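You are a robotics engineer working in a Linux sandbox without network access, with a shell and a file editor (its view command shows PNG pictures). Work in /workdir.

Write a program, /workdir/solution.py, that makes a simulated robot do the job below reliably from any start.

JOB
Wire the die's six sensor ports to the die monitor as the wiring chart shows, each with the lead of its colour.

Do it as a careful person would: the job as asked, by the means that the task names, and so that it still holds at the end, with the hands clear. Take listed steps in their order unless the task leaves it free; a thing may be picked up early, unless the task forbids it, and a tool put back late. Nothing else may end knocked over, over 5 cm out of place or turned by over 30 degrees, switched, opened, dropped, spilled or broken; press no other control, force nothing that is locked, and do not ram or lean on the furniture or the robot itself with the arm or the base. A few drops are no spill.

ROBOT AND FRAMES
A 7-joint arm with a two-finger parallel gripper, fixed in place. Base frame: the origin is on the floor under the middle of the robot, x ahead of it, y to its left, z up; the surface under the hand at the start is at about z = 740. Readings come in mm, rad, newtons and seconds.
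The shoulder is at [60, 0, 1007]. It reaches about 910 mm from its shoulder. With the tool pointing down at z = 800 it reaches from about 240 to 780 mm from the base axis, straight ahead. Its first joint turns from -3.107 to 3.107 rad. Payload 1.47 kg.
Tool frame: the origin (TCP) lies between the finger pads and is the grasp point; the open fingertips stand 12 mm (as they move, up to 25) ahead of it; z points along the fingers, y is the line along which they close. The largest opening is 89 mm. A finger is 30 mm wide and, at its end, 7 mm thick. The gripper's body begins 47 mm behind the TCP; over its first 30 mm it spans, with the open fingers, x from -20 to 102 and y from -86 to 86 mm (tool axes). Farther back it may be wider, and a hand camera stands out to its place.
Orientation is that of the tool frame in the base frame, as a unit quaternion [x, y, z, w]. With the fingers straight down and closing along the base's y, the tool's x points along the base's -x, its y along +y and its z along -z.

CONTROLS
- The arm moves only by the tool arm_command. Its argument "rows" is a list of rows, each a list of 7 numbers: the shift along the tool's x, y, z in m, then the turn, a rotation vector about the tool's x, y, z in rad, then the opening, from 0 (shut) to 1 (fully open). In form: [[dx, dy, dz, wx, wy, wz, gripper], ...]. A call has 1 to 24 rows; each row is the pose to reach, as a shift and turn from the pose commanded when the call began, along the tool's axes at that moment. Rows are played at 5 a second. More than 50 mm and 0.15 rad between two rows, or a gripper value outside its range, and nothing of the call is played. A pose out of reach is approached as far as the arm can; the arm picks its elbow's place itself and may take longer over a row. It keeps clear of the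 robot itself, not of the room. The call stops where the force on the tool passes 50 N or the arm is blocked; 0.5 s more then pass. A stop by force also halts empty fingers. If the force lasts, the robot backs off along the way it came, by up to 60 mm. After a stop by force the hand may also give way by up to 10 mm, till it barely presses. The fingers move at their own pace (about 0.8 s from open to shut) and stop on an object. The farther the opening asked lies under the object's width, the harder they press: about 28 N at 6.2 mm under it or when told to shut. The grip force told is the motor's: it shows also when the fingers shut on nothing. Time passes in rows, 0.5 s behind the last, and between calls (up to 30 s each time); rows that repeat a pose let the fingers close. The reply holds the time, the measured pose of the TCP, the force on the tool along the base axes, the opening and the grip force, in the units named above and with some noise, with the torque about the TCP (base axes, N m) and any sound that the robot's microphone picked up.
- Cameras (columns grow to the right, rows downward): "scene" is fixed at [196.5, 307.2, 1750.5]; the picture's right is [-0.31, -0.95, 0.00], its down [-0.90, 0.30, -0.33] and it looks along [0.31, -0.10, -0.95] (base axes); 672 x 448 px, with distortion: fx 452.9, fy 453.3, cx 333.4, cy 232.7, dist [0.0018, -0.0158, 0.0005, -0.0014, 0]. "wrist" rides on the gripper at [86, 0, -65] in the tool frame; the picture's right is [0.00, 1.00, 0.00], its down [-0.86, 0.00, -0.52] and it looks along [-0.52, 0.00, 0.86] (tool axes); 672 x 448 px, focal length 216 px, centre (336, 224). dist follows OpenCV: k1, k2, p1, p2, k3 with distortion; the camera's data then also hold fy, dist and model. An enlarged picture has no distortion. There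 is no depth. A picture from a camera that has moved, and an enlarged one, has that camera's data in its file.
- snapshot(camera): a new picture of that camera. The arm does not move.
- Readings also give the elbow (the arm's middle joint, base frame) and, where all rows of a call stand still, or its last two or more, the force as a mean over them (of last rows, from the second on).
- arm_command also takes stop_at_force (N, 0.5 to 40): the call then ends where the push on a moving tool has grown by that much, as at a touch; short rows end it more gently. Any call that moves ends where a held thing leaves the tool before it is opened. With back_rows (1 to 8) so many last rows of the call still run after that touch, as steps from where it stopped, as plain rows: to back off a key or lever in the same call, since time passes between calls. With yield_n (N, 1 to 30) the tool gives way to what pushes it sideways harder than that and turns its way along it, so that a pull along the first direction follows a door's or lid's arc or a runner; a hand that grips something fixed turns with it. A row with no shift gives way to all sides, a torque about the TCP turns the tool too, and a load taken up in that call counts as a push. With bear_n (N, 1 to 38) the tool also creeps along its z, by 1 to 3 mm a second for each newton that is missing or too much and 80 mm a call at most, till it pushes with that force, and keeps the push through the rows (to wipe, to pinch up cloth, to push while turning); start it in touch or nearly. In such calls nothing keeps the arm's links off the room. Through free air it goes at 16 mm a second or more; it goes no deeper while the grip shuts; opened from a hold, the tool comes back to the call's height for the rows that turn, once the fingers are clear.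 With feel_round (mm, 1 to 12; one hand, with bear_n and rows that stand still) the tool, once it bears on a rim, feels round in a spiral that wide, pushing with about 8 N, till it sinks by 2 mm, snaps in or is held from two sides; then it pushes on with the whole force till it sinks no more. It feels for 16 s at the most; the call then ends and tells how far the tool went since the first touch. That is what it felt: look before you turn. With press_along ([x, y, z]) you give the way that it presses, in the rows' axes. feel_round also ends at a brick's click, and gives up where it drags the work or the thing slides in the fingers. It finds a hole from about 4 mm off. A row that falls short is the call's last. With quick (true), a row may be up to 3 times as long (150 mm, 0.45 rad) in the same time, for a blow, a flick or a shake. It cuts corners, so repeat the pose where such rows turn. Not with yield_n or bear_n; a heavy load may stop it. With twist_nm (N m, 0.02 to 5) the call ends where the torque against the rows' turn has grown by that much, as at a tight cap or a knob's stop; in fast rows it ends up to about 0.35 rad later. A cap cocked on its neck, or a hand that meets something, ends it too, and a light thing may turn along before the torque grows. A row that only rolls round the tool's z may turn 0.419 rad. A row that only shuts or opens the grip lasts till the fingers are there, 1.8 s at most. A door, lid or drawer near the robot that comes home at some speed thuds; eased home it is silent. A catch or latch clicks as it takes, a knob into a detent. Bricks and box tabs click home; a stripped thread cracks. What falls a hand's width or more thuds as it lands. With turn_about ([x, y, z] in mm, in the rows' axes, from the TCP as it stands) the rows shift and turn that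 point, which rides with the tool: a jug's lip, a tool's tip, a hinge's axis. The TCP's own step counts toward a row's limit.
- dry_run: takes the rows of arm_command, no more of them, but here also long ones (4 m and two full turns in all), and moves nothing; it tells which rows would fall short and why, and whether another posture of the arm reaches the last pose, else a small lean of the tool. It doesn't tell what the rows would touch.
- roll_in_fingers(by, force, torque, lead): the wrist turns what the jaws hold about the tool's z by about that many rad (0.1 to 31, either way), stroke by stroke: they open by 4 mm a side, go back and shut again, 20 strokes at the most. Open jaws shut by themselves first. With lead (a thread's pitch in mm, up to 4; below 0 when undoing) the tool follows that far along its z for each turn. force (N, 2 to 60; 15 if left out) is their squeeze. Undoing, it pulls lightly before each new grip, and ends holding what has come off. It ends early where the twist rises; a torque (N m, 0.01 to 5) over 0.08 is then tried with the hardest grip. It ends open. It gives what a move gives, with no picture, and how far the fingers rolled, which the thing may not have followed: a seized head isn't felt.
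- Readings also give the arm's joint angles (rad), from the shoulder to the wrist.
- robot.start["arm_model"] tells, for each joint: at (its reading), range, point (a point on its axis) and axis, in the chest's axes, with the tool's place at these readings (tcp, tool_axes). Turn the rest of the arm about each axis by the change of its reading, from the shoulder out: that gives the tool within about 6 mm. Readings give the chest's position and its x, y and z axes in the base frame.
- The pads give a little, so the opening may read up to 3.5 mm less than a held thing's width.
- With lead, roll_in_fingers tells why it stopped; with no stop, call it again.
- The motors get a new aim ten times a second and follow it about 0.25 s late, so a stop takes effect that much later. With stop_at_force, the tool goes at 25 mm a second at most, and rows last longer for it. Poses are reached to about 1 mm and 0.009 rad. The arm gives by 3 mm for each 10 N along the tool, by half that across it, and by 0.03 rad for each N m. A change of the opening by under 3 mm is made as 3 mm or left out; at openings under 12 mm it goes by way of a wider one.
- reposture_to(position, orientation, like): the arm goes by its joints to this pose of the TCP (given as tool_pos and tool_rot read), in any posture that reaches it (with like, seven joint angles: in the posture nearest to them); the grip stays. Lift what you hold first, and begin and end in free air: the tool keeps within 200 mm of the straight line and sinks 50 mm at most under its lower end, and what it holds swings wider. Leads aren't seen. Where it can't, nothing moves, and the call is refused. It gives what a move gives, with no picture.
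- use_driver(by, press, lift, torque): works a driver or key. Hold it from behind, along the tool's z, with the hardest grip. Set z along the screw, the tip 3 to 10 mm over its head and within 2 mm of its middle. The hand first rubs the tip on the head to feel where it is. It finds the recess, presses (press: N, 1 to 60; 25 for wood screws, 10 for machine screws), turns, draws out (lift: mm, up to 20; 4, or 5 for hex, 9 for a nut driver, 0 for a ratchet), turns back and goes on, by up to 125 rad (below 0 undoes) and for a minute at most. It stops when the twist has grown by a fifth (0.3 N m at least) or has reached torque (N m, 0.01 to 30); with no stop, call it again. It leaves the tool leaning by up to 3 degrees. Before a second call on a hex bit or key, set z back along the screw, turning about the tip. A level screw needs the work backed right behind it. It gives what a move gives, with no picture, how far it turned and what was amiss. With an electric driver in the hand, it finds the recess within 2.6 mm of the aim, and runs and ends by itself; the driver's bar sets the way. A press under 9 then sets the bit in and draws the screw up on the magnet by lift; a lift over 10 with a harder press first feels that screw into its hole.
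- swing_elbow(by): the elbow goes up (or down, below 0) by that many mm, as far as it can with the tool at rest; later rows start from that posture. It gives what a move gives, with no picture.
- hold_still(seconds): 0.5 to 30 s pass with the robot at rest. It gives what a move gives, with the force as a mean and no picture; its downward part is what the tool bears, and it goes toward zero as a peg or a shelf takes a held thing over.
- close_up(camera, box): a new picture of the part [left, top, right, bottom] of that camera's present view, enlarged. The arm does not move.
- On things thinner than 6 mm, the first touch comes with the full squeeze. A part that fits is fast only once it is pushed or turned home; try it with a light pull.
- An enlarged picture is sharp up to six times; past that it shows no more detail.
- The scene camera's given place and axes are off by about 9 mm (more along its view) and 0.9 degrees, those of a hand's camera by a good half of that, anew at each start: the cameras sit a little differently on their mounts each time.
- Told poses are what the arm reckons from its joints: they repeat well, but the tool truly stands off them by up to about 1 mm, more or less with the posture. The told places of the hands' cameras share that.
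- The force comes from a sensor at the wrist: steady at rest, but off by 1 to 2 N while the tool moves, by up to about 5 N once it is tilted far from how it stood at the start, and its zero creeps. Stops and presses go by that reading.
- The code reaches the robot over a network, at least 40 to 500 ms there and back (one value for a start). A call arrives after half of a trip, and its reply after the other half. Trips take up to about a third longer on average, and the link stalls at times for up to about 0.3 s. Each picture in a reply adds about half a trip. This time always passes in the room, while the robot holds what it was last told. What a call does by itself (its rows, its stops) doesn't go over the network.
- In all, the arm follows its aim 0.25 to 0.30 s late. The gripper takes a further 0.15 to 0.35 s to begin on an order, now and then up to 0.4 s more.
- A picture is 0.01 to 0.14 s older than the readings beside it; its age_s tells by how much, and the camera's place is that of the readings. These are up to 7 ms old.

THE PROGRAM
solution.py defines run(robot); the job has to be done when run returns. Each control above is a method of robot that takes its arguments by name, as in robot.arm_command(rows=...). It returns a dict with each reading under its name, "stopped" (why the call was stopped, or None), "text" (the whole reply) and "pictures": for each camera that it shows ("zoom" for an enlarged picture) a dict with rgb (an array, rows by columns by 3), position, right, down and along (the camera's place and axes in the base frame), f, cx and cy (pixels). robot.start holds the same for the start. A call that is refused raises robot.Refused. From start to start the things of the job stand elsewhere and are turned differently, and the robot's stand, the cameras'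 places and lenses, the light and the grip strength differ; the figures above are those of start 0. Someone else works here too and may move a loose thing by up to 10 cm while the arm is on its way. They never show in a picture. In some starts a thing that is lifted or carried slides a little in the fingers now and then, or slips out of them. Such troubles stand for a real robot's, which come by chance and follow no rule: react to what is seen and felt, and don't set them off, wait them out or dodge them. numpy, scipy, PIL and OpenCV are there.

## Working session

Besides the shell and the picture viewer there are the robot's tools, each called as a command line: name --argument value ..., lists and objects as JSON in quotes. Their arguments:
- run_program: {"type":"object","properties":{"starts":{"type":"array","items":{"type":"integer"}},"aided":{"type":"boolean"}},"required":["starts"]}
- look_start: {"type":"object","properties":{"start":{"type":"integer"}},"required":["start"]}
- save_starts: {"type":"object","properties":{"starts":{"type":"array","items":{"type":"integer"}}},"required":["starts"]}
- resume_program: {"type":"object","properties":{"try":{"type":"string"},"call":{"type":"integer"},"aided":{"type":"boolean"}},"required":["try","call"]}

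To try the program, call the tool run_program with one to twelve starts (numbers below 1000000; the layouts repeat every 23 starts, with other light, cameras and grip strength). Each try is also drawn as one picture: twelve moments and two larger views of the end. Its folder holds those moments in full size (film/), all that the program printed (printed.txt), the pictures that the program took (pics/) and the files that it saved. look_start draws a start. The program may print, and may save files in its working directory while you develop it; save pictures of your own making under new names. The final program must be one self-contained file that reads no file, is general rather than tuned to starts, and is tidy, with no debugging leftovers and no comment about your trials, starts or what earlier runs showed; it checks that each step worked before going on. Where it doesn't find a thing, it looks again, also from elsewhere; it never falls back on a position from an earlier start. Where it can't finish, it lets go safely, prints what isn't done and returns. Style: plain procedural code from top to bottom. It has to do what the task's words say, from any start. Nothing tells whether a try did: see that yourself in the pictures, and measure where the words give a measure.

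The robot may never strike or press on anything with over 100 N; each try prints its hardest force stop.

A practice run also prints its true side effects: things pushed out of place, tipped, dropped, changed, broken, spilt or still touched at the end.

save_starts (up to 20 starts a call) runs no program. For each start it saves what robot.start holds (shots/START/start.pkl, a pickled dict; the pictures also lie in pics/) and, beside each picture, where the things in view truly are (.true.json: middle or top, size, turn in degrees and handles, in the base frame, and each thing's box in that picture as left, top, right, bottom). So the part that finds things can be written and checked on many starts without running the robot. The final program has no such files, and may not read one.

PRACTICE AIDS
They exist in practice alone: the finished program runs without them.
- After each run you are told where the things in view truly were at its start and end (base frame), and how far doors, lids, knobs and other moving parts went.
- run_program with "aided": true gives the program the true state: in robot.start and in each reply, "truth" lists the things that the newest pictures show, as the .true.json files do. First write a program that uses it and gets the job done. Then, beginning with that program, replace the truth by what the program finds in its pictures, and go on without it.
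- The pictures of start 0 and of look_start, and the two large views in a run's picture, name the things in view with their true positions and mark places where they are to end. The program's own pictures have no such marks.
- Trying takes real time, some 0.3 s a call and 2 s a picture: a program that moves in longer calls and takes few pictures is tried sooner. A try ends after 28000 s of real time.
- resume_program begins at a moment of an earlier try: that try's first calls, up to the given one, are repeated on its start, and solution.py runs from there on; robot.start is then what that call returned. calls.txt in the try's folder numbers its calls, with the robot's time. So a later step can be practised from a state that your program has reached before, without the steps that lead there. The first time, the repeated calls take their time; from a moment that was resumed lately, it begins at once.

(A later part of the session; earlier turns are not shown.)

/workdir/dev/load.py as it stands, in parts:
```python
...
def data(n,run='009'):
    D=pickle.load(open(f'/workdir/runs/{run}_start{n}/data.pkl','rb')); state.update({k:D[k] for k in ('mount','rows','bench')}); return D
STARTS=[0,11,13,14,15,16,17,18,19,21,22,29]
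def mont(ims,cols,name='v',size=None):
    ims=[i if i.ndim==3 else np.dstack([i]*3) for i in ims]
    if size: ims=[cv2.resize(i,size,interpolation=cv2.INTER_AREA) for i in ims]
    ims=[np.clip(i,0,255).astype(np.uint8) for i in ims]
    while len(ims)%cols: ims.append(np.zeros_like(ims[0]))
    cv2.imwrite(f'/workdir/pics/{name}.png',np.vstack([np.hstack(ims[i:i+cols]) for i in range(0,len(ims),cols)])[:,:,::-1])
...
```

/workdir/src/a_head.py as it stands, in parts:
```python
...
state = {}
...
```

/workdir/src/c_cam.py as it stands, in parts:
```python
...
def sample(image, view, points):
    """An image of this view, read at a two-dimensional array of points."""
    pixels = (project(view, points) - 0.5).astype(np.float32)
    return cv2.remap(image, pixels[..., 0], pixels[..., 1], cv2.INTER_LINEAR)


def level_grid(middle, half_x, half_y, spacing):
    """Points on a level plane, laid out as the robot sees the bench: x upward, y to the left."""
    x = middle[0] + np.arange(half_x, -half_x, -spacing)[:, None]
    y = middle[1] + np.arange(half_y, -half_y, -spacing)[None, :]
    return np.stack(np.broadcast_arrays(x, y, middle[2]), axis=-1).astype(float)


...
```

```bash
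cd /workdir && for f in dev/dbg.py dev/load.py dev/mont.py dev/collect.py dev/exp1.py dev/exp2.py dev/exp3.py; do echo "#### $f"; cat $f; done; nproc; free -g
```

```text
#### dev/dbg.py


import pickle as _pk
def _begin(robot):
    state.clear()
    state.update(robot=robot, model={k: np.array(v, float) for k, v in robot.start["arm_model"].items()},
                 chest=np.array(robot.start["chest position"], float), grip=1.0, mount=np.zeros(6), bench=740.0)
    note(robot.start)
def _dump(name, obj):
    _pk.dump(obj, open(name + '.pkl', 'wb'))
def _things(r):
    t = r.get('truth') or []
    return t['things'] if isinstance(t, dict) else t
#### dev/load.py
import glob,pickle,sys,os
src=''.join(open(f).read() for f in sorted(glob.glob('/workdir/src/*.py')))
exec(compile(src,'src','exec'))
np.set_printoptions(precision=2, suppress=True, linewidth=200)
_s=pickle.load(open('/workdir/shots/0/start.pkl','rb'))
state.update(model={k: np.array(v, float) for k, v in _s["arm_model"].items()},chest=np.array(_s["chest position"], float),mount=np.zeros(6),bench=740.)
def data(n,run='009'):
    D=pickle.load(open(f'/workdir/runs/{run}_start{n}/data.pkl','rb')); state.update({k:D[k] for k in ('mount','rows','bench')}); return D
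STARTS=[0,11,13,14,15,16,17,18,19,21,22,29]
def mont(ims,cols,name='v',size=None):
    ims=[i if i.ndim==3 else np.dstack([i]*3) for i in ims]
    if size: ims=[cv2.resize(i,size,interpolation=cv2.INTER_AREA) for i in ims]
    ims=[np.clip(i,0,255).astype(np.uint8) for i in ims]
    while len(ims)%cols: ims.append(np.zeros_like(ims[0]))
    cv2.imwrite(f'/workdir/pics/{name}.png',np.vstack([np.hstack(ims[i:i+cols]) for i in range(0,len(ims),cols)])[:,:,::-1])
import json
def pic(run,name):
    f=f'/workdir/runs/{run}/pics/{name}'
    c=json.load(open(f+'.json')); c['rgb']=cv2.imread(f+'.png')[:,:,::-1].copy(); return as_view(c)
def zooms(run): return sorted(os.path.basename(f)[:-4] for f in glob.glob(f'/workdir/runs/{run}/pics/*_zoom.png'))
#### dev/mont.py
import sys,cv2,numpy as np
out=sys.argv[1]; cols=int(sys.argv[2]); sc=float(sys.argv[3])
ims=[cv2.imread(f) for f in sys.argv[4:]]
h,w=int(448*sc),int(672*sc)
ims=[cv2.resize(i,(w,h),interpolation=cv2.INTER_AREA) for i in ims]
while len(ims)%cols: ims.append(np.zeros_like(ims[0]))
cv2.imwrite(out,np.vstack([np.hstack(ims[i:i+cols]) for i in range(0,len(ims),cols)]))
#### dev/collect.py
def run(robot):
    np.set_printoptions(precision=2, suppress=True, linewidth=200)
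    _begin(robot)
    T=[t for t in _things(robot.start)]
    print(survey_ports(), state['mount'][:3], state['mount'][3:]/DEG, state['rows'], state['bench'])
    D={k:state[k] for k in ('mount','rows','bench')}
    mid=np.mean([r[:3] for r in state['rows'].values()],axis=0)
    D['chart']=[]
    for dy in (0,120):
        print(swing_to(*viewing_pose(mid+[-110,dy,290],0,35*DEG)))
        w=snapshot(); D['chart'].append((w,enlarge(w,[mid+[230,260,230],mid+[230,-260,230],mid+[60,0,-50]])))
    D['over']=[]
    for dy in (-150,150):
        print(swing_to(*viewing_pose(mid+[-250,dy,400],0,0)))
        w=snapshot(); tiles=[]
        for y in (-380,0,380):
            c=np.array([mid[0]-130,mid[1]+y,740]); v=enlarge(w,[c+[230,200,0],c-[230,200,0]]); tiles.append(v)
        D['over'].append((w,tiles))
    D['truth']=T; D['near']=[]
    set_opening(26)
    plugs=[t for t in T if t['name'].endswith('plug')]
    rng=np.random.default_rng(int(mid[0]*10))
    plugs=[t for t in plugs if t['name'][0]=='w' or t['centre'][2]>749 or rng.random()<.45]
    for t in plugs:
        lead=[l for l in T if l['name']==t['name'].replace('plug','lead')][0]
        c=np.array(t['centre']); cs=np.array(lead['corners']); k=cs[np.linalg.norm(cs-c,axis=1).argmin()]
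        y=t['yaw']*DEG; d=np.array([-np.sin(y),np.cos(y),0]); d*=np.sign(d@(c-np.array(lead['centre'])))
        b=azimuth(c); yaw=b+wrap(azimuth(-d)-b); ang=np.array([yaw,-25*DEG,0])
        p=c-8*d-hand_axes(ang)@[7.3,0,21.4]
        glide([*state['pos'][:2],max(state['pos'][2],930)])
        if not swing_to(p+150*UP,ang): print('no reach',t); continue
        vs=[enlarge(snapshot(),around(c,45))]
        if glide(p+55*UP): vs.append(enlarge(snapshot(),around(c,35)))
        D['near'].append((t,d,vs))
    _dump('data',D)
#### dev/exp1.py
import numpy as np, cv2, pickle, time
from scipy.spatial.transform import Rotation as Rot
S={}
def unit(v):
    v=np.asarray(v,float); return v/np.linalg.norm(v)
def note(r):
    S['r']=r; S['p']=np.array(r['tool_pos'],float); S['R']=Rot.from_quat(r['tool_rot']).as_matrix(); return r
def init(robot):
    S['robot']=robot; note(robot.start); S['cp']=S['p'].copy(); S['cR']=S['R'].copy(); S['g']=min(1,robot.start['width']/89); S['n']=0
def rows_to(p,R,g,step=45,turn=0.13):
    p0,R0=S['cp'],S['cR']
    d=R0.T@(np.asarray(p,float)-p0); w=Rot.from_matrix(R0.T@R).as_rotvec()
    n=max(1,int(np.ceil(max(np.linalg.norm(d)/step,np.linalg.norm(w)/turn))))
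    return [[*(d*k/n/1000),*(w*k/n),g] for k in range(1,n+1)]
def move(p=None,R=None,g=None,step=45,turn=0.13,hold=0,**kw):
    p=S['cp'] if p is None else np.asarray(p,float); R=S['cR'] if R is None else R; g=S['g'] if g is None else g
    while True:
        rows=rows_to(p,R,g,step,turn); rows+= [rows[-1]]*hold
        part=rows[:24]
        r=note(S['robot'].arm_command(rows=[[float(x) for x in q] for q in part],**kw)); S['g']=g
        if r['stopped']:
            S['cp']=S['p'].copy(); S['cR']=S['R'].copy(); print('STOP',r['stopped']); return r
        l=np.array(part[-1]); S['cp']=S['cp']+S['cR']@l[:3]*1000; S['cR']=S['cR']@Rot.from_rotvec(l[3:6]).as_matrix()
        if len(rows)<=24: return r
def frame(z,x):
    z=unit(z); x=np.asarray(x,float); x=unit(x-z*(x@z)); return np.column_stack([x,np.cross(z,x),z])
def save(name,pic):
    cv2.imwrite(name+'.png',pic['rgb'][:,:,::-1]); q=dict(pic); q['tool_pos']=S['p']; q['tool_R']=S['R']; pickle.dump(q,open(name+'.pkl','wb'))
def snap(cam): return S['robot'].snapshot(camera=cam)['pictures'][cam]
def proj(c,P):
    d=np.asarray(P,float)-c['position']; z=d@c['along']
    return np.stack([c['cx']+c['f']*(d@c['right'])/z,c['cy']+c['f']*(d@c['down'])/z],-1)
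def ray(c,uv):
    uv=np.asarray(uv,float); return (uv[...,:1]-c['cx'])/c['f']*c['right']+(uv[...,1:]-c['cy'])/c['f']*c['down']+c['along']
def onz(c,uv,z):
    d=ray(c,uv); return c['position']+d*((z-c['position'][2])/d[...,2:])
def zoom(cam,c,P,k):
    u,v=proj(c,P); w,h=336/k,224/k; u=np.clip(u,w,672-w); v=np.clip(v,h,448-h)
    return S['robot'].close_up(camera=cam,box=[int(u-w),int(v-h),int(u+w),int(v+h)])['pictures']['zoom']
CAM=np.array([86,0,-65.]); UP=np.array([0,0,1.])
def look_pose(cam_at,target,up=(1,0,0)):
    a=unit(np.asarray(target,float)-cam_at); up=np.asarray(up,float); u=unit(up-a*(up@a))
    s,c=0.5168,0.8561
    R=frame(c*a+s*u,-s*a+c*u)
    return np.asarray(cam_at,float)-R@CAM,R
def repost(p,R,like):
    r=note(S['robot'].reposture_to(position=[float(v) for v in p],orientation=[float(v) for v in Rot.from_matrix(R).as_quat()],like=[float(v) for v in like]))
    S['cp']=S['p'].copy(); S['cR']=S['R'].copy(); return r

def brief(tag,r): print(tag,{k:r[k] for k in r if k in('time','tool_pos','contact_force','mean force','moment','width','gripper_force','joint angles','stopped') or 'sound' in k or 'hear' in k}, np.round(S['p']-S['cp'],1))
def shot(name,P,k=3,ks=3):
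    c=snap('wrist'); save(name+'_w',c); save(name+'_z',zoom('wrist',c,P,k))
    save(name+'_s',zoom('scene',S['robot'].start['pictures']['scene'] if 'sc' not in S else S['sc'],P,ks))
def still(n=2,**kw):
    return note(S['robot'].arm_command(rows=[[0,0,0,0,0,0,S['g']]]*n,**kw))
def short(r): print(' | '.join(l for l in r['text'].split('\n') if not l.startswith(('chest','elbow','joint','tool_rot','gripper_f','mean'))))
def things(r): return r['truth']['things'] if isinstance(r['truth'],dict) else r['truth']
tau=np.radians(25); s,c=np.sin(tau),np.cos(tau); C=np.array([7.3,0,21.4]); a=np.array([-c,0,s])
die=np.array([672.2,131.8,790])+np.arange(6)[:,None]*np.array([-8.56,-34.92,0])+[.8,-1,0]
mon=np.array([671.4,231.1,790])+(5-np.arange(6))[:,None]*np.array([-5.42,35.46,0])+[.8,-1,0]
def over(name):
    p,R=look_pose([430,170,1200],[480,170,740]); repost(p,R,[0.3,-0.5,0,2.2,0,0.8,0.3])
    c=snap('wrist'); save(name,zoom('wrist',c,[600,190,760],1.6))
    T=[]
    for b in ([0,0,336,448],[336,0,672,448],[0,200,336,300],[336,200,672,300]):
        T+=things(S['robot'].close_up(camera='wrist',box=b))
    return T
def pick(T,col,side):
    P=[t for t in T if t['name']==col+' plug' and t['tilt']>45]
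    if not P: print('no plug',col); return False
    q=max(P,key=lambda t:side*t['centre'][1]); print(col,q)
    y=np.radians(q['yaw']); t=np.array([-np.sin(y),np.cos(y),0]); t*=np.sign(t[1])*side
    G=np.array(q['centre'])-8*t; G[2]=747.5
    R=frame(-c*UP+s*t,-t); p=G-R@C
    move(p+150*UP,R,g=0.3); move(p+10*UP); r=move(p-3*UP,step=3,stop_at_force=4); move(S['p']+1.3*UP); r=move(g=0); short(r)
    move(S['cp']+130*UP); return True
def insert(row,i,name):
    h=unit(np.cross(row[0]-row[5],UP)); R=frame(c*h-s*UP,UP); p=row[i]-R@(C+36*a)
    r=move(p+70*UP-60*h,R); move(p+25*UP,R); short(S['r']); w=snap('wrist'); save(name,w)
    move(p+4*UP,hold=1)
    r=still(8,bear_n=18,press_along=list(map(float,a)),feel_round=5); short(r)
    S['cp']=S['p'].copy()
    r=still(4,bear_n=1,press_along=list(map(float,a))); short(r)
    r=move(g=.3); S['cp']=S['p'].copy(); r=move(S['cp']-60*R[:,2]); r=move(S['cp']-60*h+30*UP); short(r); r=move(S['cp']+120*UP)
W={'yellow':(0,3),'blue':(1,0),'red':(2,5),'green':(3,1),'white':(4,4),'orange':(5,2)}
def run(robot):
    init(robot); k=0
    for col,end in PLAN:
        T=over(f'o{k:02d}')
        if pick(T,col,-1 if end==0 else 1): insert([die,mon][end],W[col][end],f'i{k:02d}')
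        k+=1
    over(f'o{k:02d}')
#### dev/exp2.py
def boxes(tag):
    old=dict(state['rows']); find_boxes(); print(tag,{k:(state['rows'][k]-old[k])*[1,1,1,57.3] for k in old})
    mid=np.mean([r[:3] for r in state['rows'].values()],axis=0)
    cv2.imwrite(tag+'.png',enlarge(snapshot(),around(mid-[80,0,0],250),1.6)['rgb'][:,:,::-1])
def grab(G,yaw,tilt):
    ang=np.array([yaw,tilt,0]); C=np.array([7.3,0,21.4]) if tilt<-.2 else np.array([0,0,18.5]); p=np.array(G,float)-hand_axes(ang)@C
    set_opening(28); print(swing_to(p+120*UP,ang)); glide(p+20*UP); glide(p-10*UP,step=3,stop_at_force=4); glide(state['pos']+UP*1.0); print(state['pos'],p,set_opening(0)['width'])
def pull(d,n):
    for k in range(n):
        ok=glide(state['pos']+d,step=4,stop_at_force=35); r=state['reply']; print(ok,r['tool_pos'],r['contact_force'],r['width'],r.get('heard'))
        if r['width']<2: break
    glide(np.r_[state['pos'][:2],state['pos'][2]]); set_opening(28); glide(state['pos']+150*UP)
def run(robot):
    np.set_printoptions(precision=1, suppress=True, linewidth=200)
    _begin(robot); survey_ports(); m=state['rows']['monitor']; print(state['rows'])
    find_boxes()
    if abs(m[0]-724)<6:
        grab([712,394,747.5],-103*DEG,-10*DEG); glide(state['pos']+8*UP); pull(np.array([-15,0,0]),12)
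    elif abs(m[0]-602)<6:
        grab([537.7,245.4,743],71*DEG,0); glide(state['pos']+8*UP); pull(np.array([-13,7,0]),14)
    else:
        grab([611,-33,747.5],98*DEG,-5*DEG); glide(state['pos']+8*UP); pull(np.array([-15,0,0]),12)
    boxes('end')
#### dev/exp3.py
def boxes(tag):
    old=state['rows0']; find_boxes(); print(tag,{k:(state['rows'][k]-old[k])*[1,1,1,57.3] for k in old})
    mid=state['rows0']['monitor'][:3]
    cv2.imwrite(tag+'.png',enlarge(snapshot(),around(mid-[20,-30,30],130),4)['rgb'][:,:,::-1])
def run(robot):
    np.set_printoptions(precision=1, suppress=True, linewidth=200)
    _begin(robot); survey_ports(); state['rows0']=dict(state['rows'])
    boxes('b0')
    for k in range(3):
        m=state['rows']['monitor']; h=heading(m[3]); l=heading(m[3]+np.pi/2)
        ang=np.array([m[3],45*DEG,0]); tip=m[:3]-39*h+100*l-28*UP; p=tip-hand_axes(ang)@[15,0,25]
        set_opening(0); swing_to(p-25*h+130*UP,ang); glide(p-25*h); glide(p+10*h,step=4,stop_at_force=3); print('touch',(state['pos']-p)@h)
        for j in range(2):
            ok=glide(state['pos']+15*h,step=3,stop_at_force=30); r=state['reply']; print(ok,r['tool_pos'],r['contact_force'],r.get('heard'))
        glide(state['pos']-25*h); glide(state['pos']+130*UP)
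        boxes(f'b{k+1}')
2
               total        used        free      shared  buff/cache   available
Mem:               3           0           2           0           0           3
Swap:              0           0           0
```

View /workdir/start0/pics/000_scene.png

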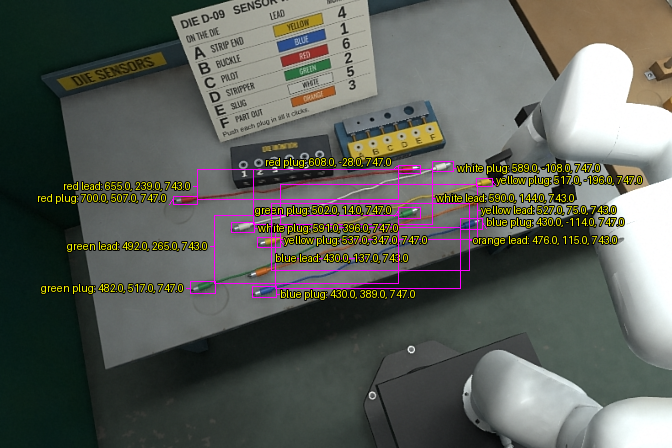

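```bash
cd /workdir && ls runs/008_start8 runs/008_start8/film runs/009_start0 && cat > /tmp/a.py <<'E'
exec(open('/workdir/dev/load.py').read())
ims=[]
for n in STARTS:
    D=data(n)
    w,t=D['over'][0]
    mid=np.mean([r[:3] for r in state['rows'].values()],axis=0)
    g=level_grid([500,mid[1],745],330,520,1.6)
    acc=np.zeros(g.shape[:2]+(3,)); cnt=np.zeros(g.shape[:2])
    for k,(w,ts) in enumerate(D['over']):
      for v in ts:
        im=sample(v['rgb'],v,g).astype(float); m=sample(np.ones(v['rgb'].shape[:2],np.float32),v,g)>.99
        m&=(g[...,1]<mid[1]) if k==0 else (g[...,1]>=mid[1])
        acc[m]=im[m]
    im=acc.astype(np.uint8); cv2.putText(im,str(n),(10,30),0,1,(255,255,255),2)
    ims.append(im)
mont(ims,3)
E
python3 /tmp/a.py
```

```text
runs/008_start8:
calls.txt
film
film.png
i00.pkl
i00.png
i01.pkl
i01.png
i02.pkl
i02.png
i03.pkl
i03.png
i04.pkl
i04.png
i05.pkl
i05.png
i06.pkl
i06.png
i07.pkl
i07.png
i08.pkl
i08.png
i09.pkl
i09.png
o00.pkl
o00.png
o01.pkl
o01.png
o02.pkl
o02.png
o03.pkl
o03.png
o04.pkl
o04.png
o05.pkl
o05.png
o06.pkl
o06.png
o07.pkl
o07.png
o08.pkl
o08.png
o09.pkl
o09.png
o10.pkl
o10.png
o11.pkl
o11.png
o12.pkl
o12.png
pics
printed.txt
solution.py

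runs/008_start8/film:
00_0s.png
01_17s.png
02_42s.png
03_64s.png
04_99s.png
05_120s.png
06_169s.png
07_200s.png
08_257s.png
09_307s.png
10_381s.png
11_426s.png

runs/009_start0:
calls.txt
data.pkl
film
film.png
pics
printed.txt
solution.py
```

View /workdir/pics/v.png

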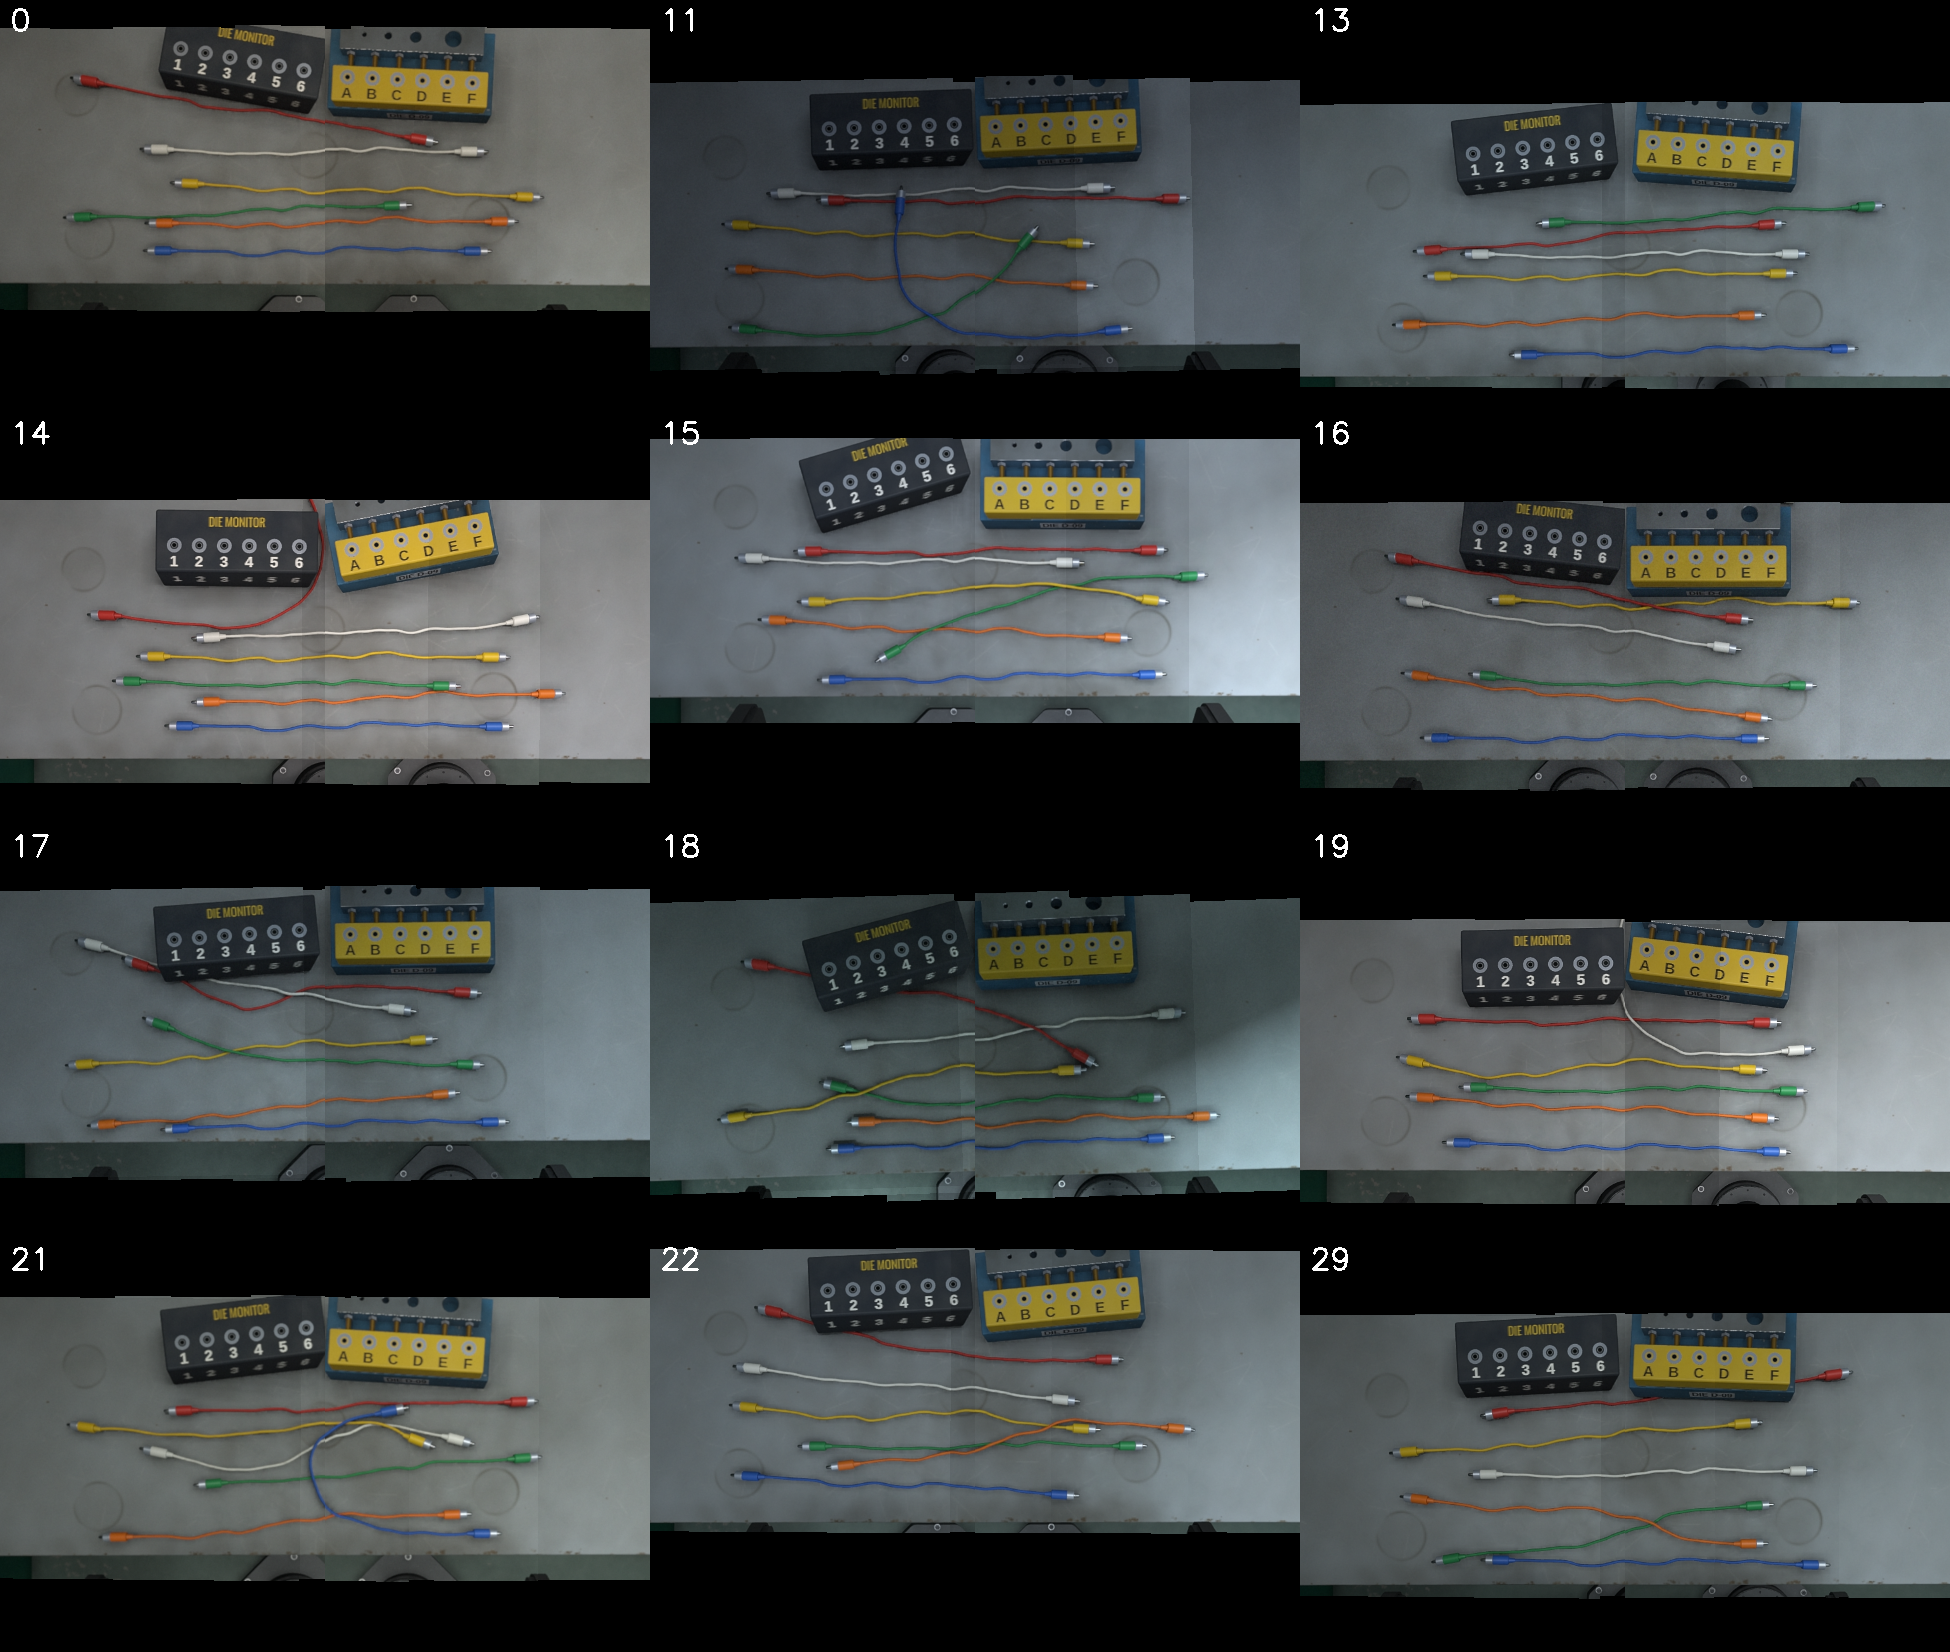

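View /workdir/runs/008_start8/film.png

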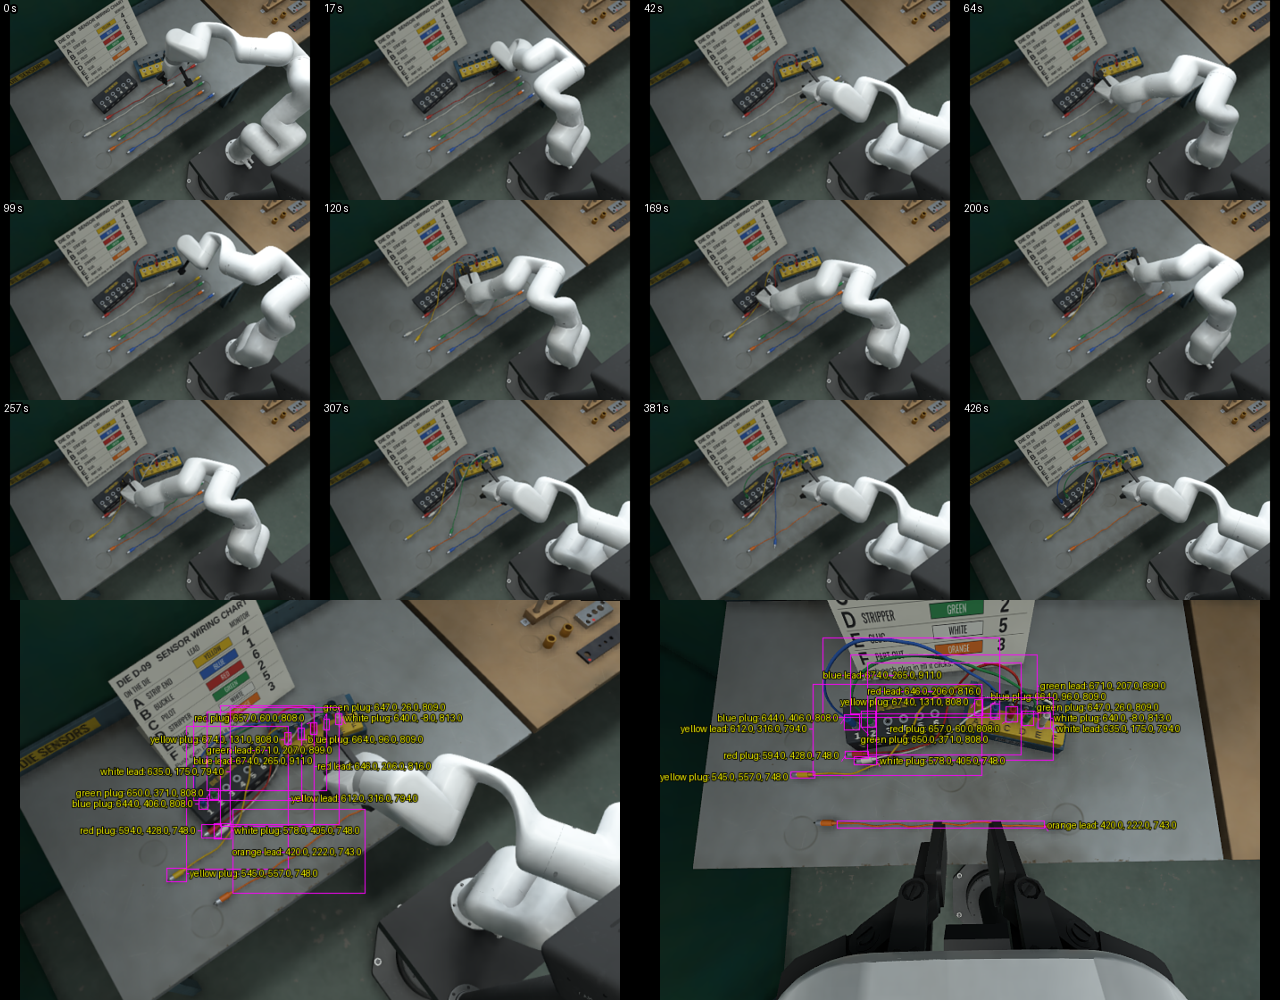

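```bash
cd /workdir && python3 dev/mont.py pics/v2.png 3 0.9 runs/008_start8/o0[0-9].png runs/008_start8/o1[0-1].png
```

```text
(no output)
```

View /workdir/pics/v2.png

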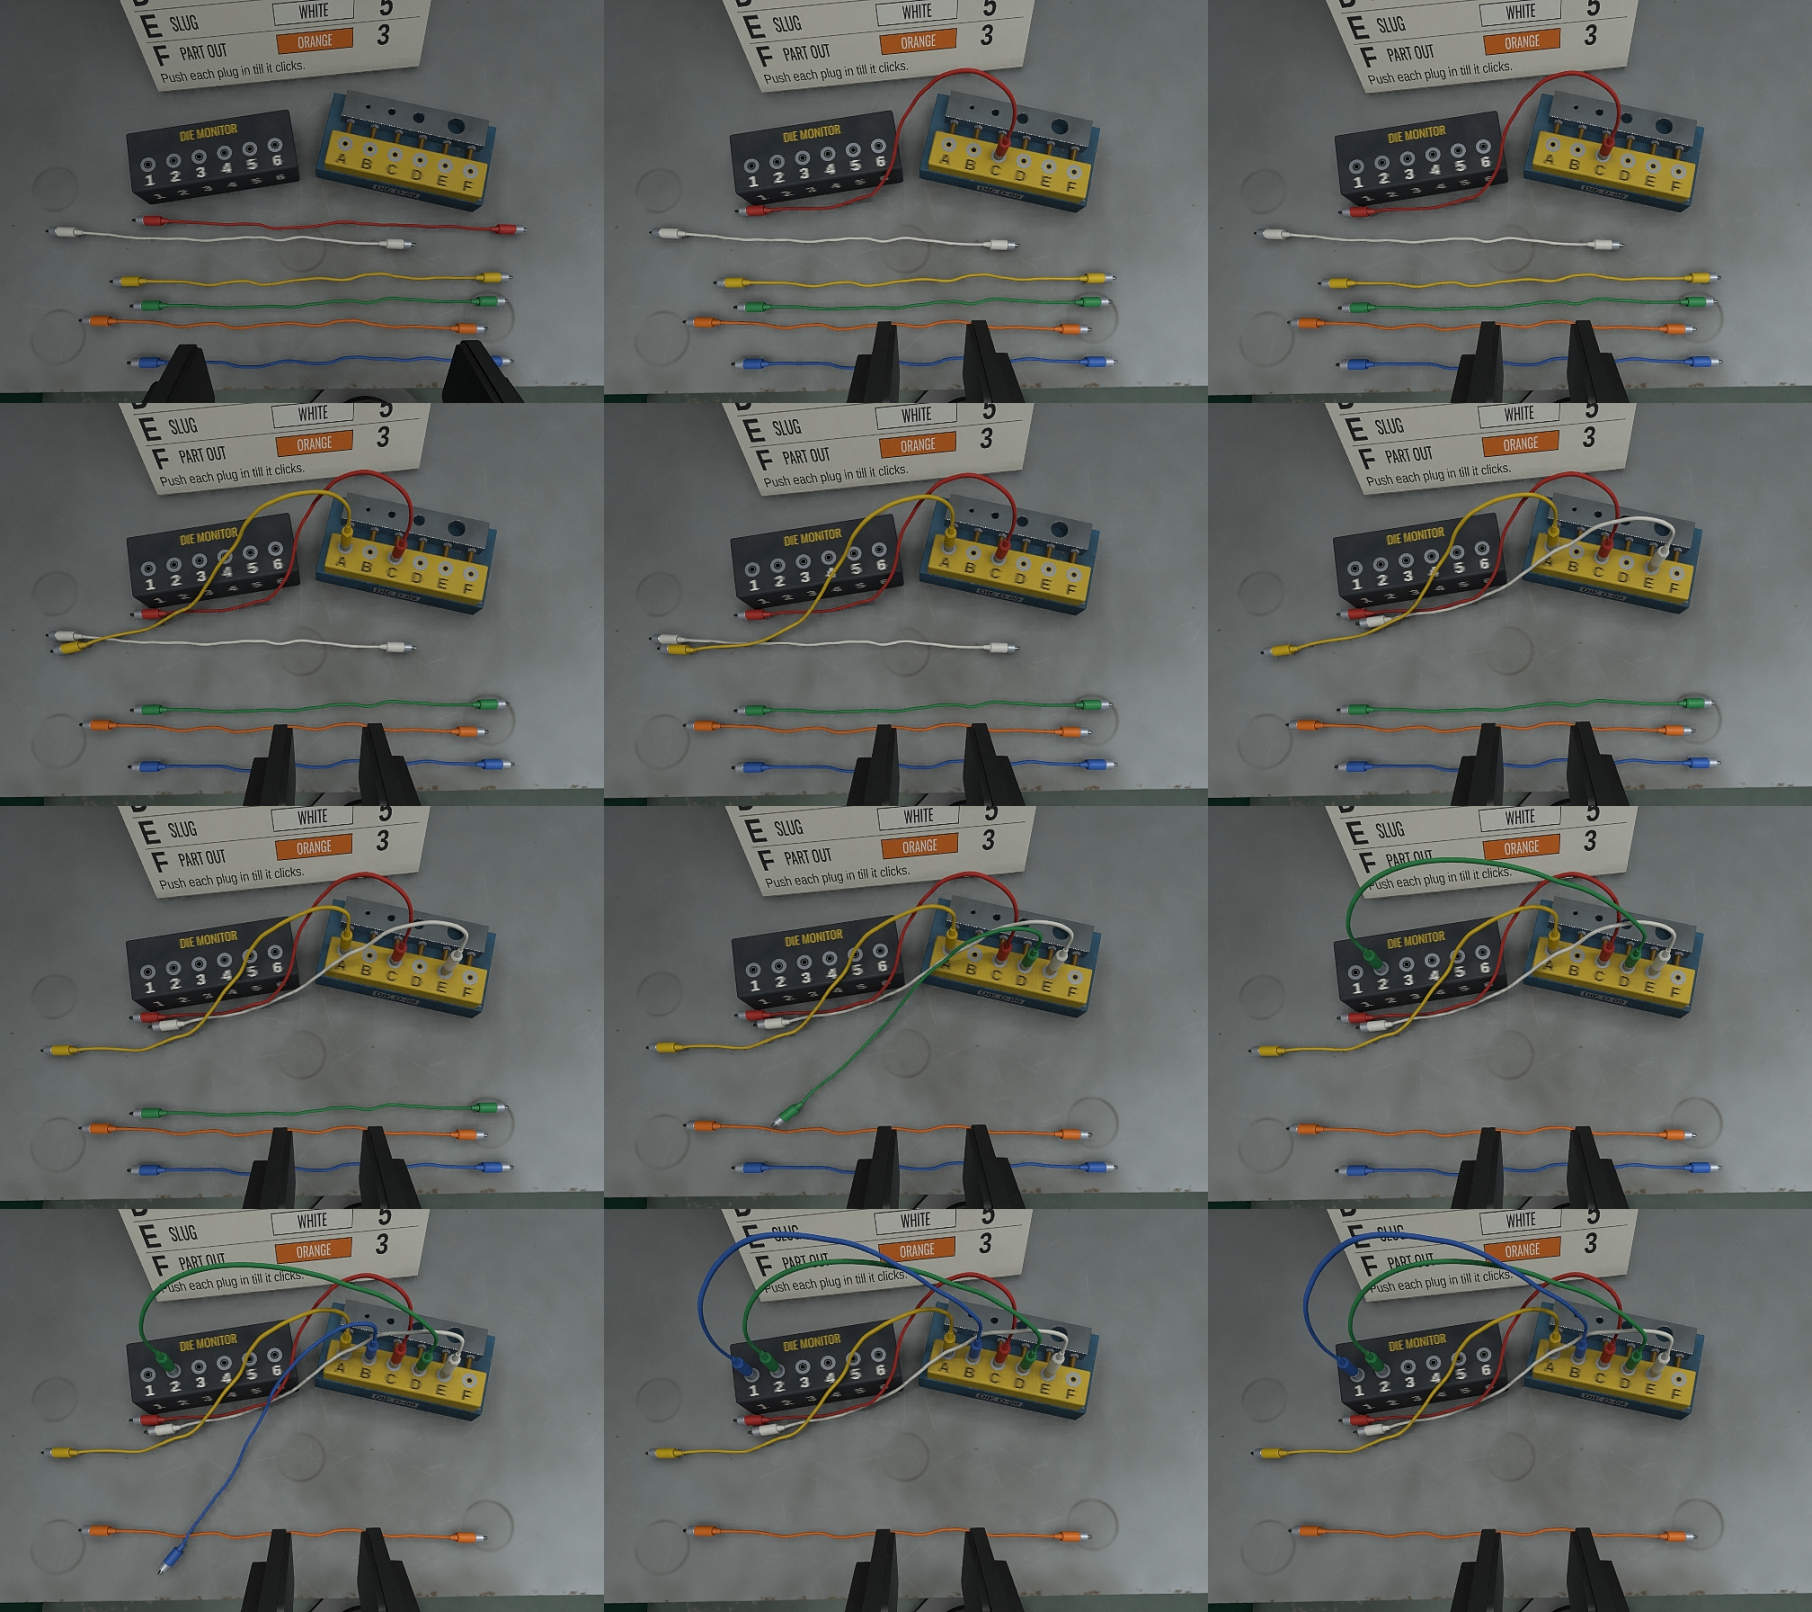

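```bash
cd /workdir && cat > /tmp/a.py <<'E'
exec(open('/workdir/dev/load.py').read())
ims=[]
for n in [0,13,14,17,18,11]:
    D=data(n)
    got=0
    for t,d,vs in D['near']:
        if len(vs)==2 and (t['name'][0]=='w' and got==0):
            ims+= [vs[0]['rgb'],vs[1]['rgb']]; got=1
    for t,d,vs in D['near'][::-1]:
        if len(vs)==2 and t['name'][0]!='w':
            ims+= [vs[0]['rgb'],vs[1]['rgb']]; break
mont(ims,4,size=(450,300))
E
python3 /tmp/a.py
```

```text
(no output)
```

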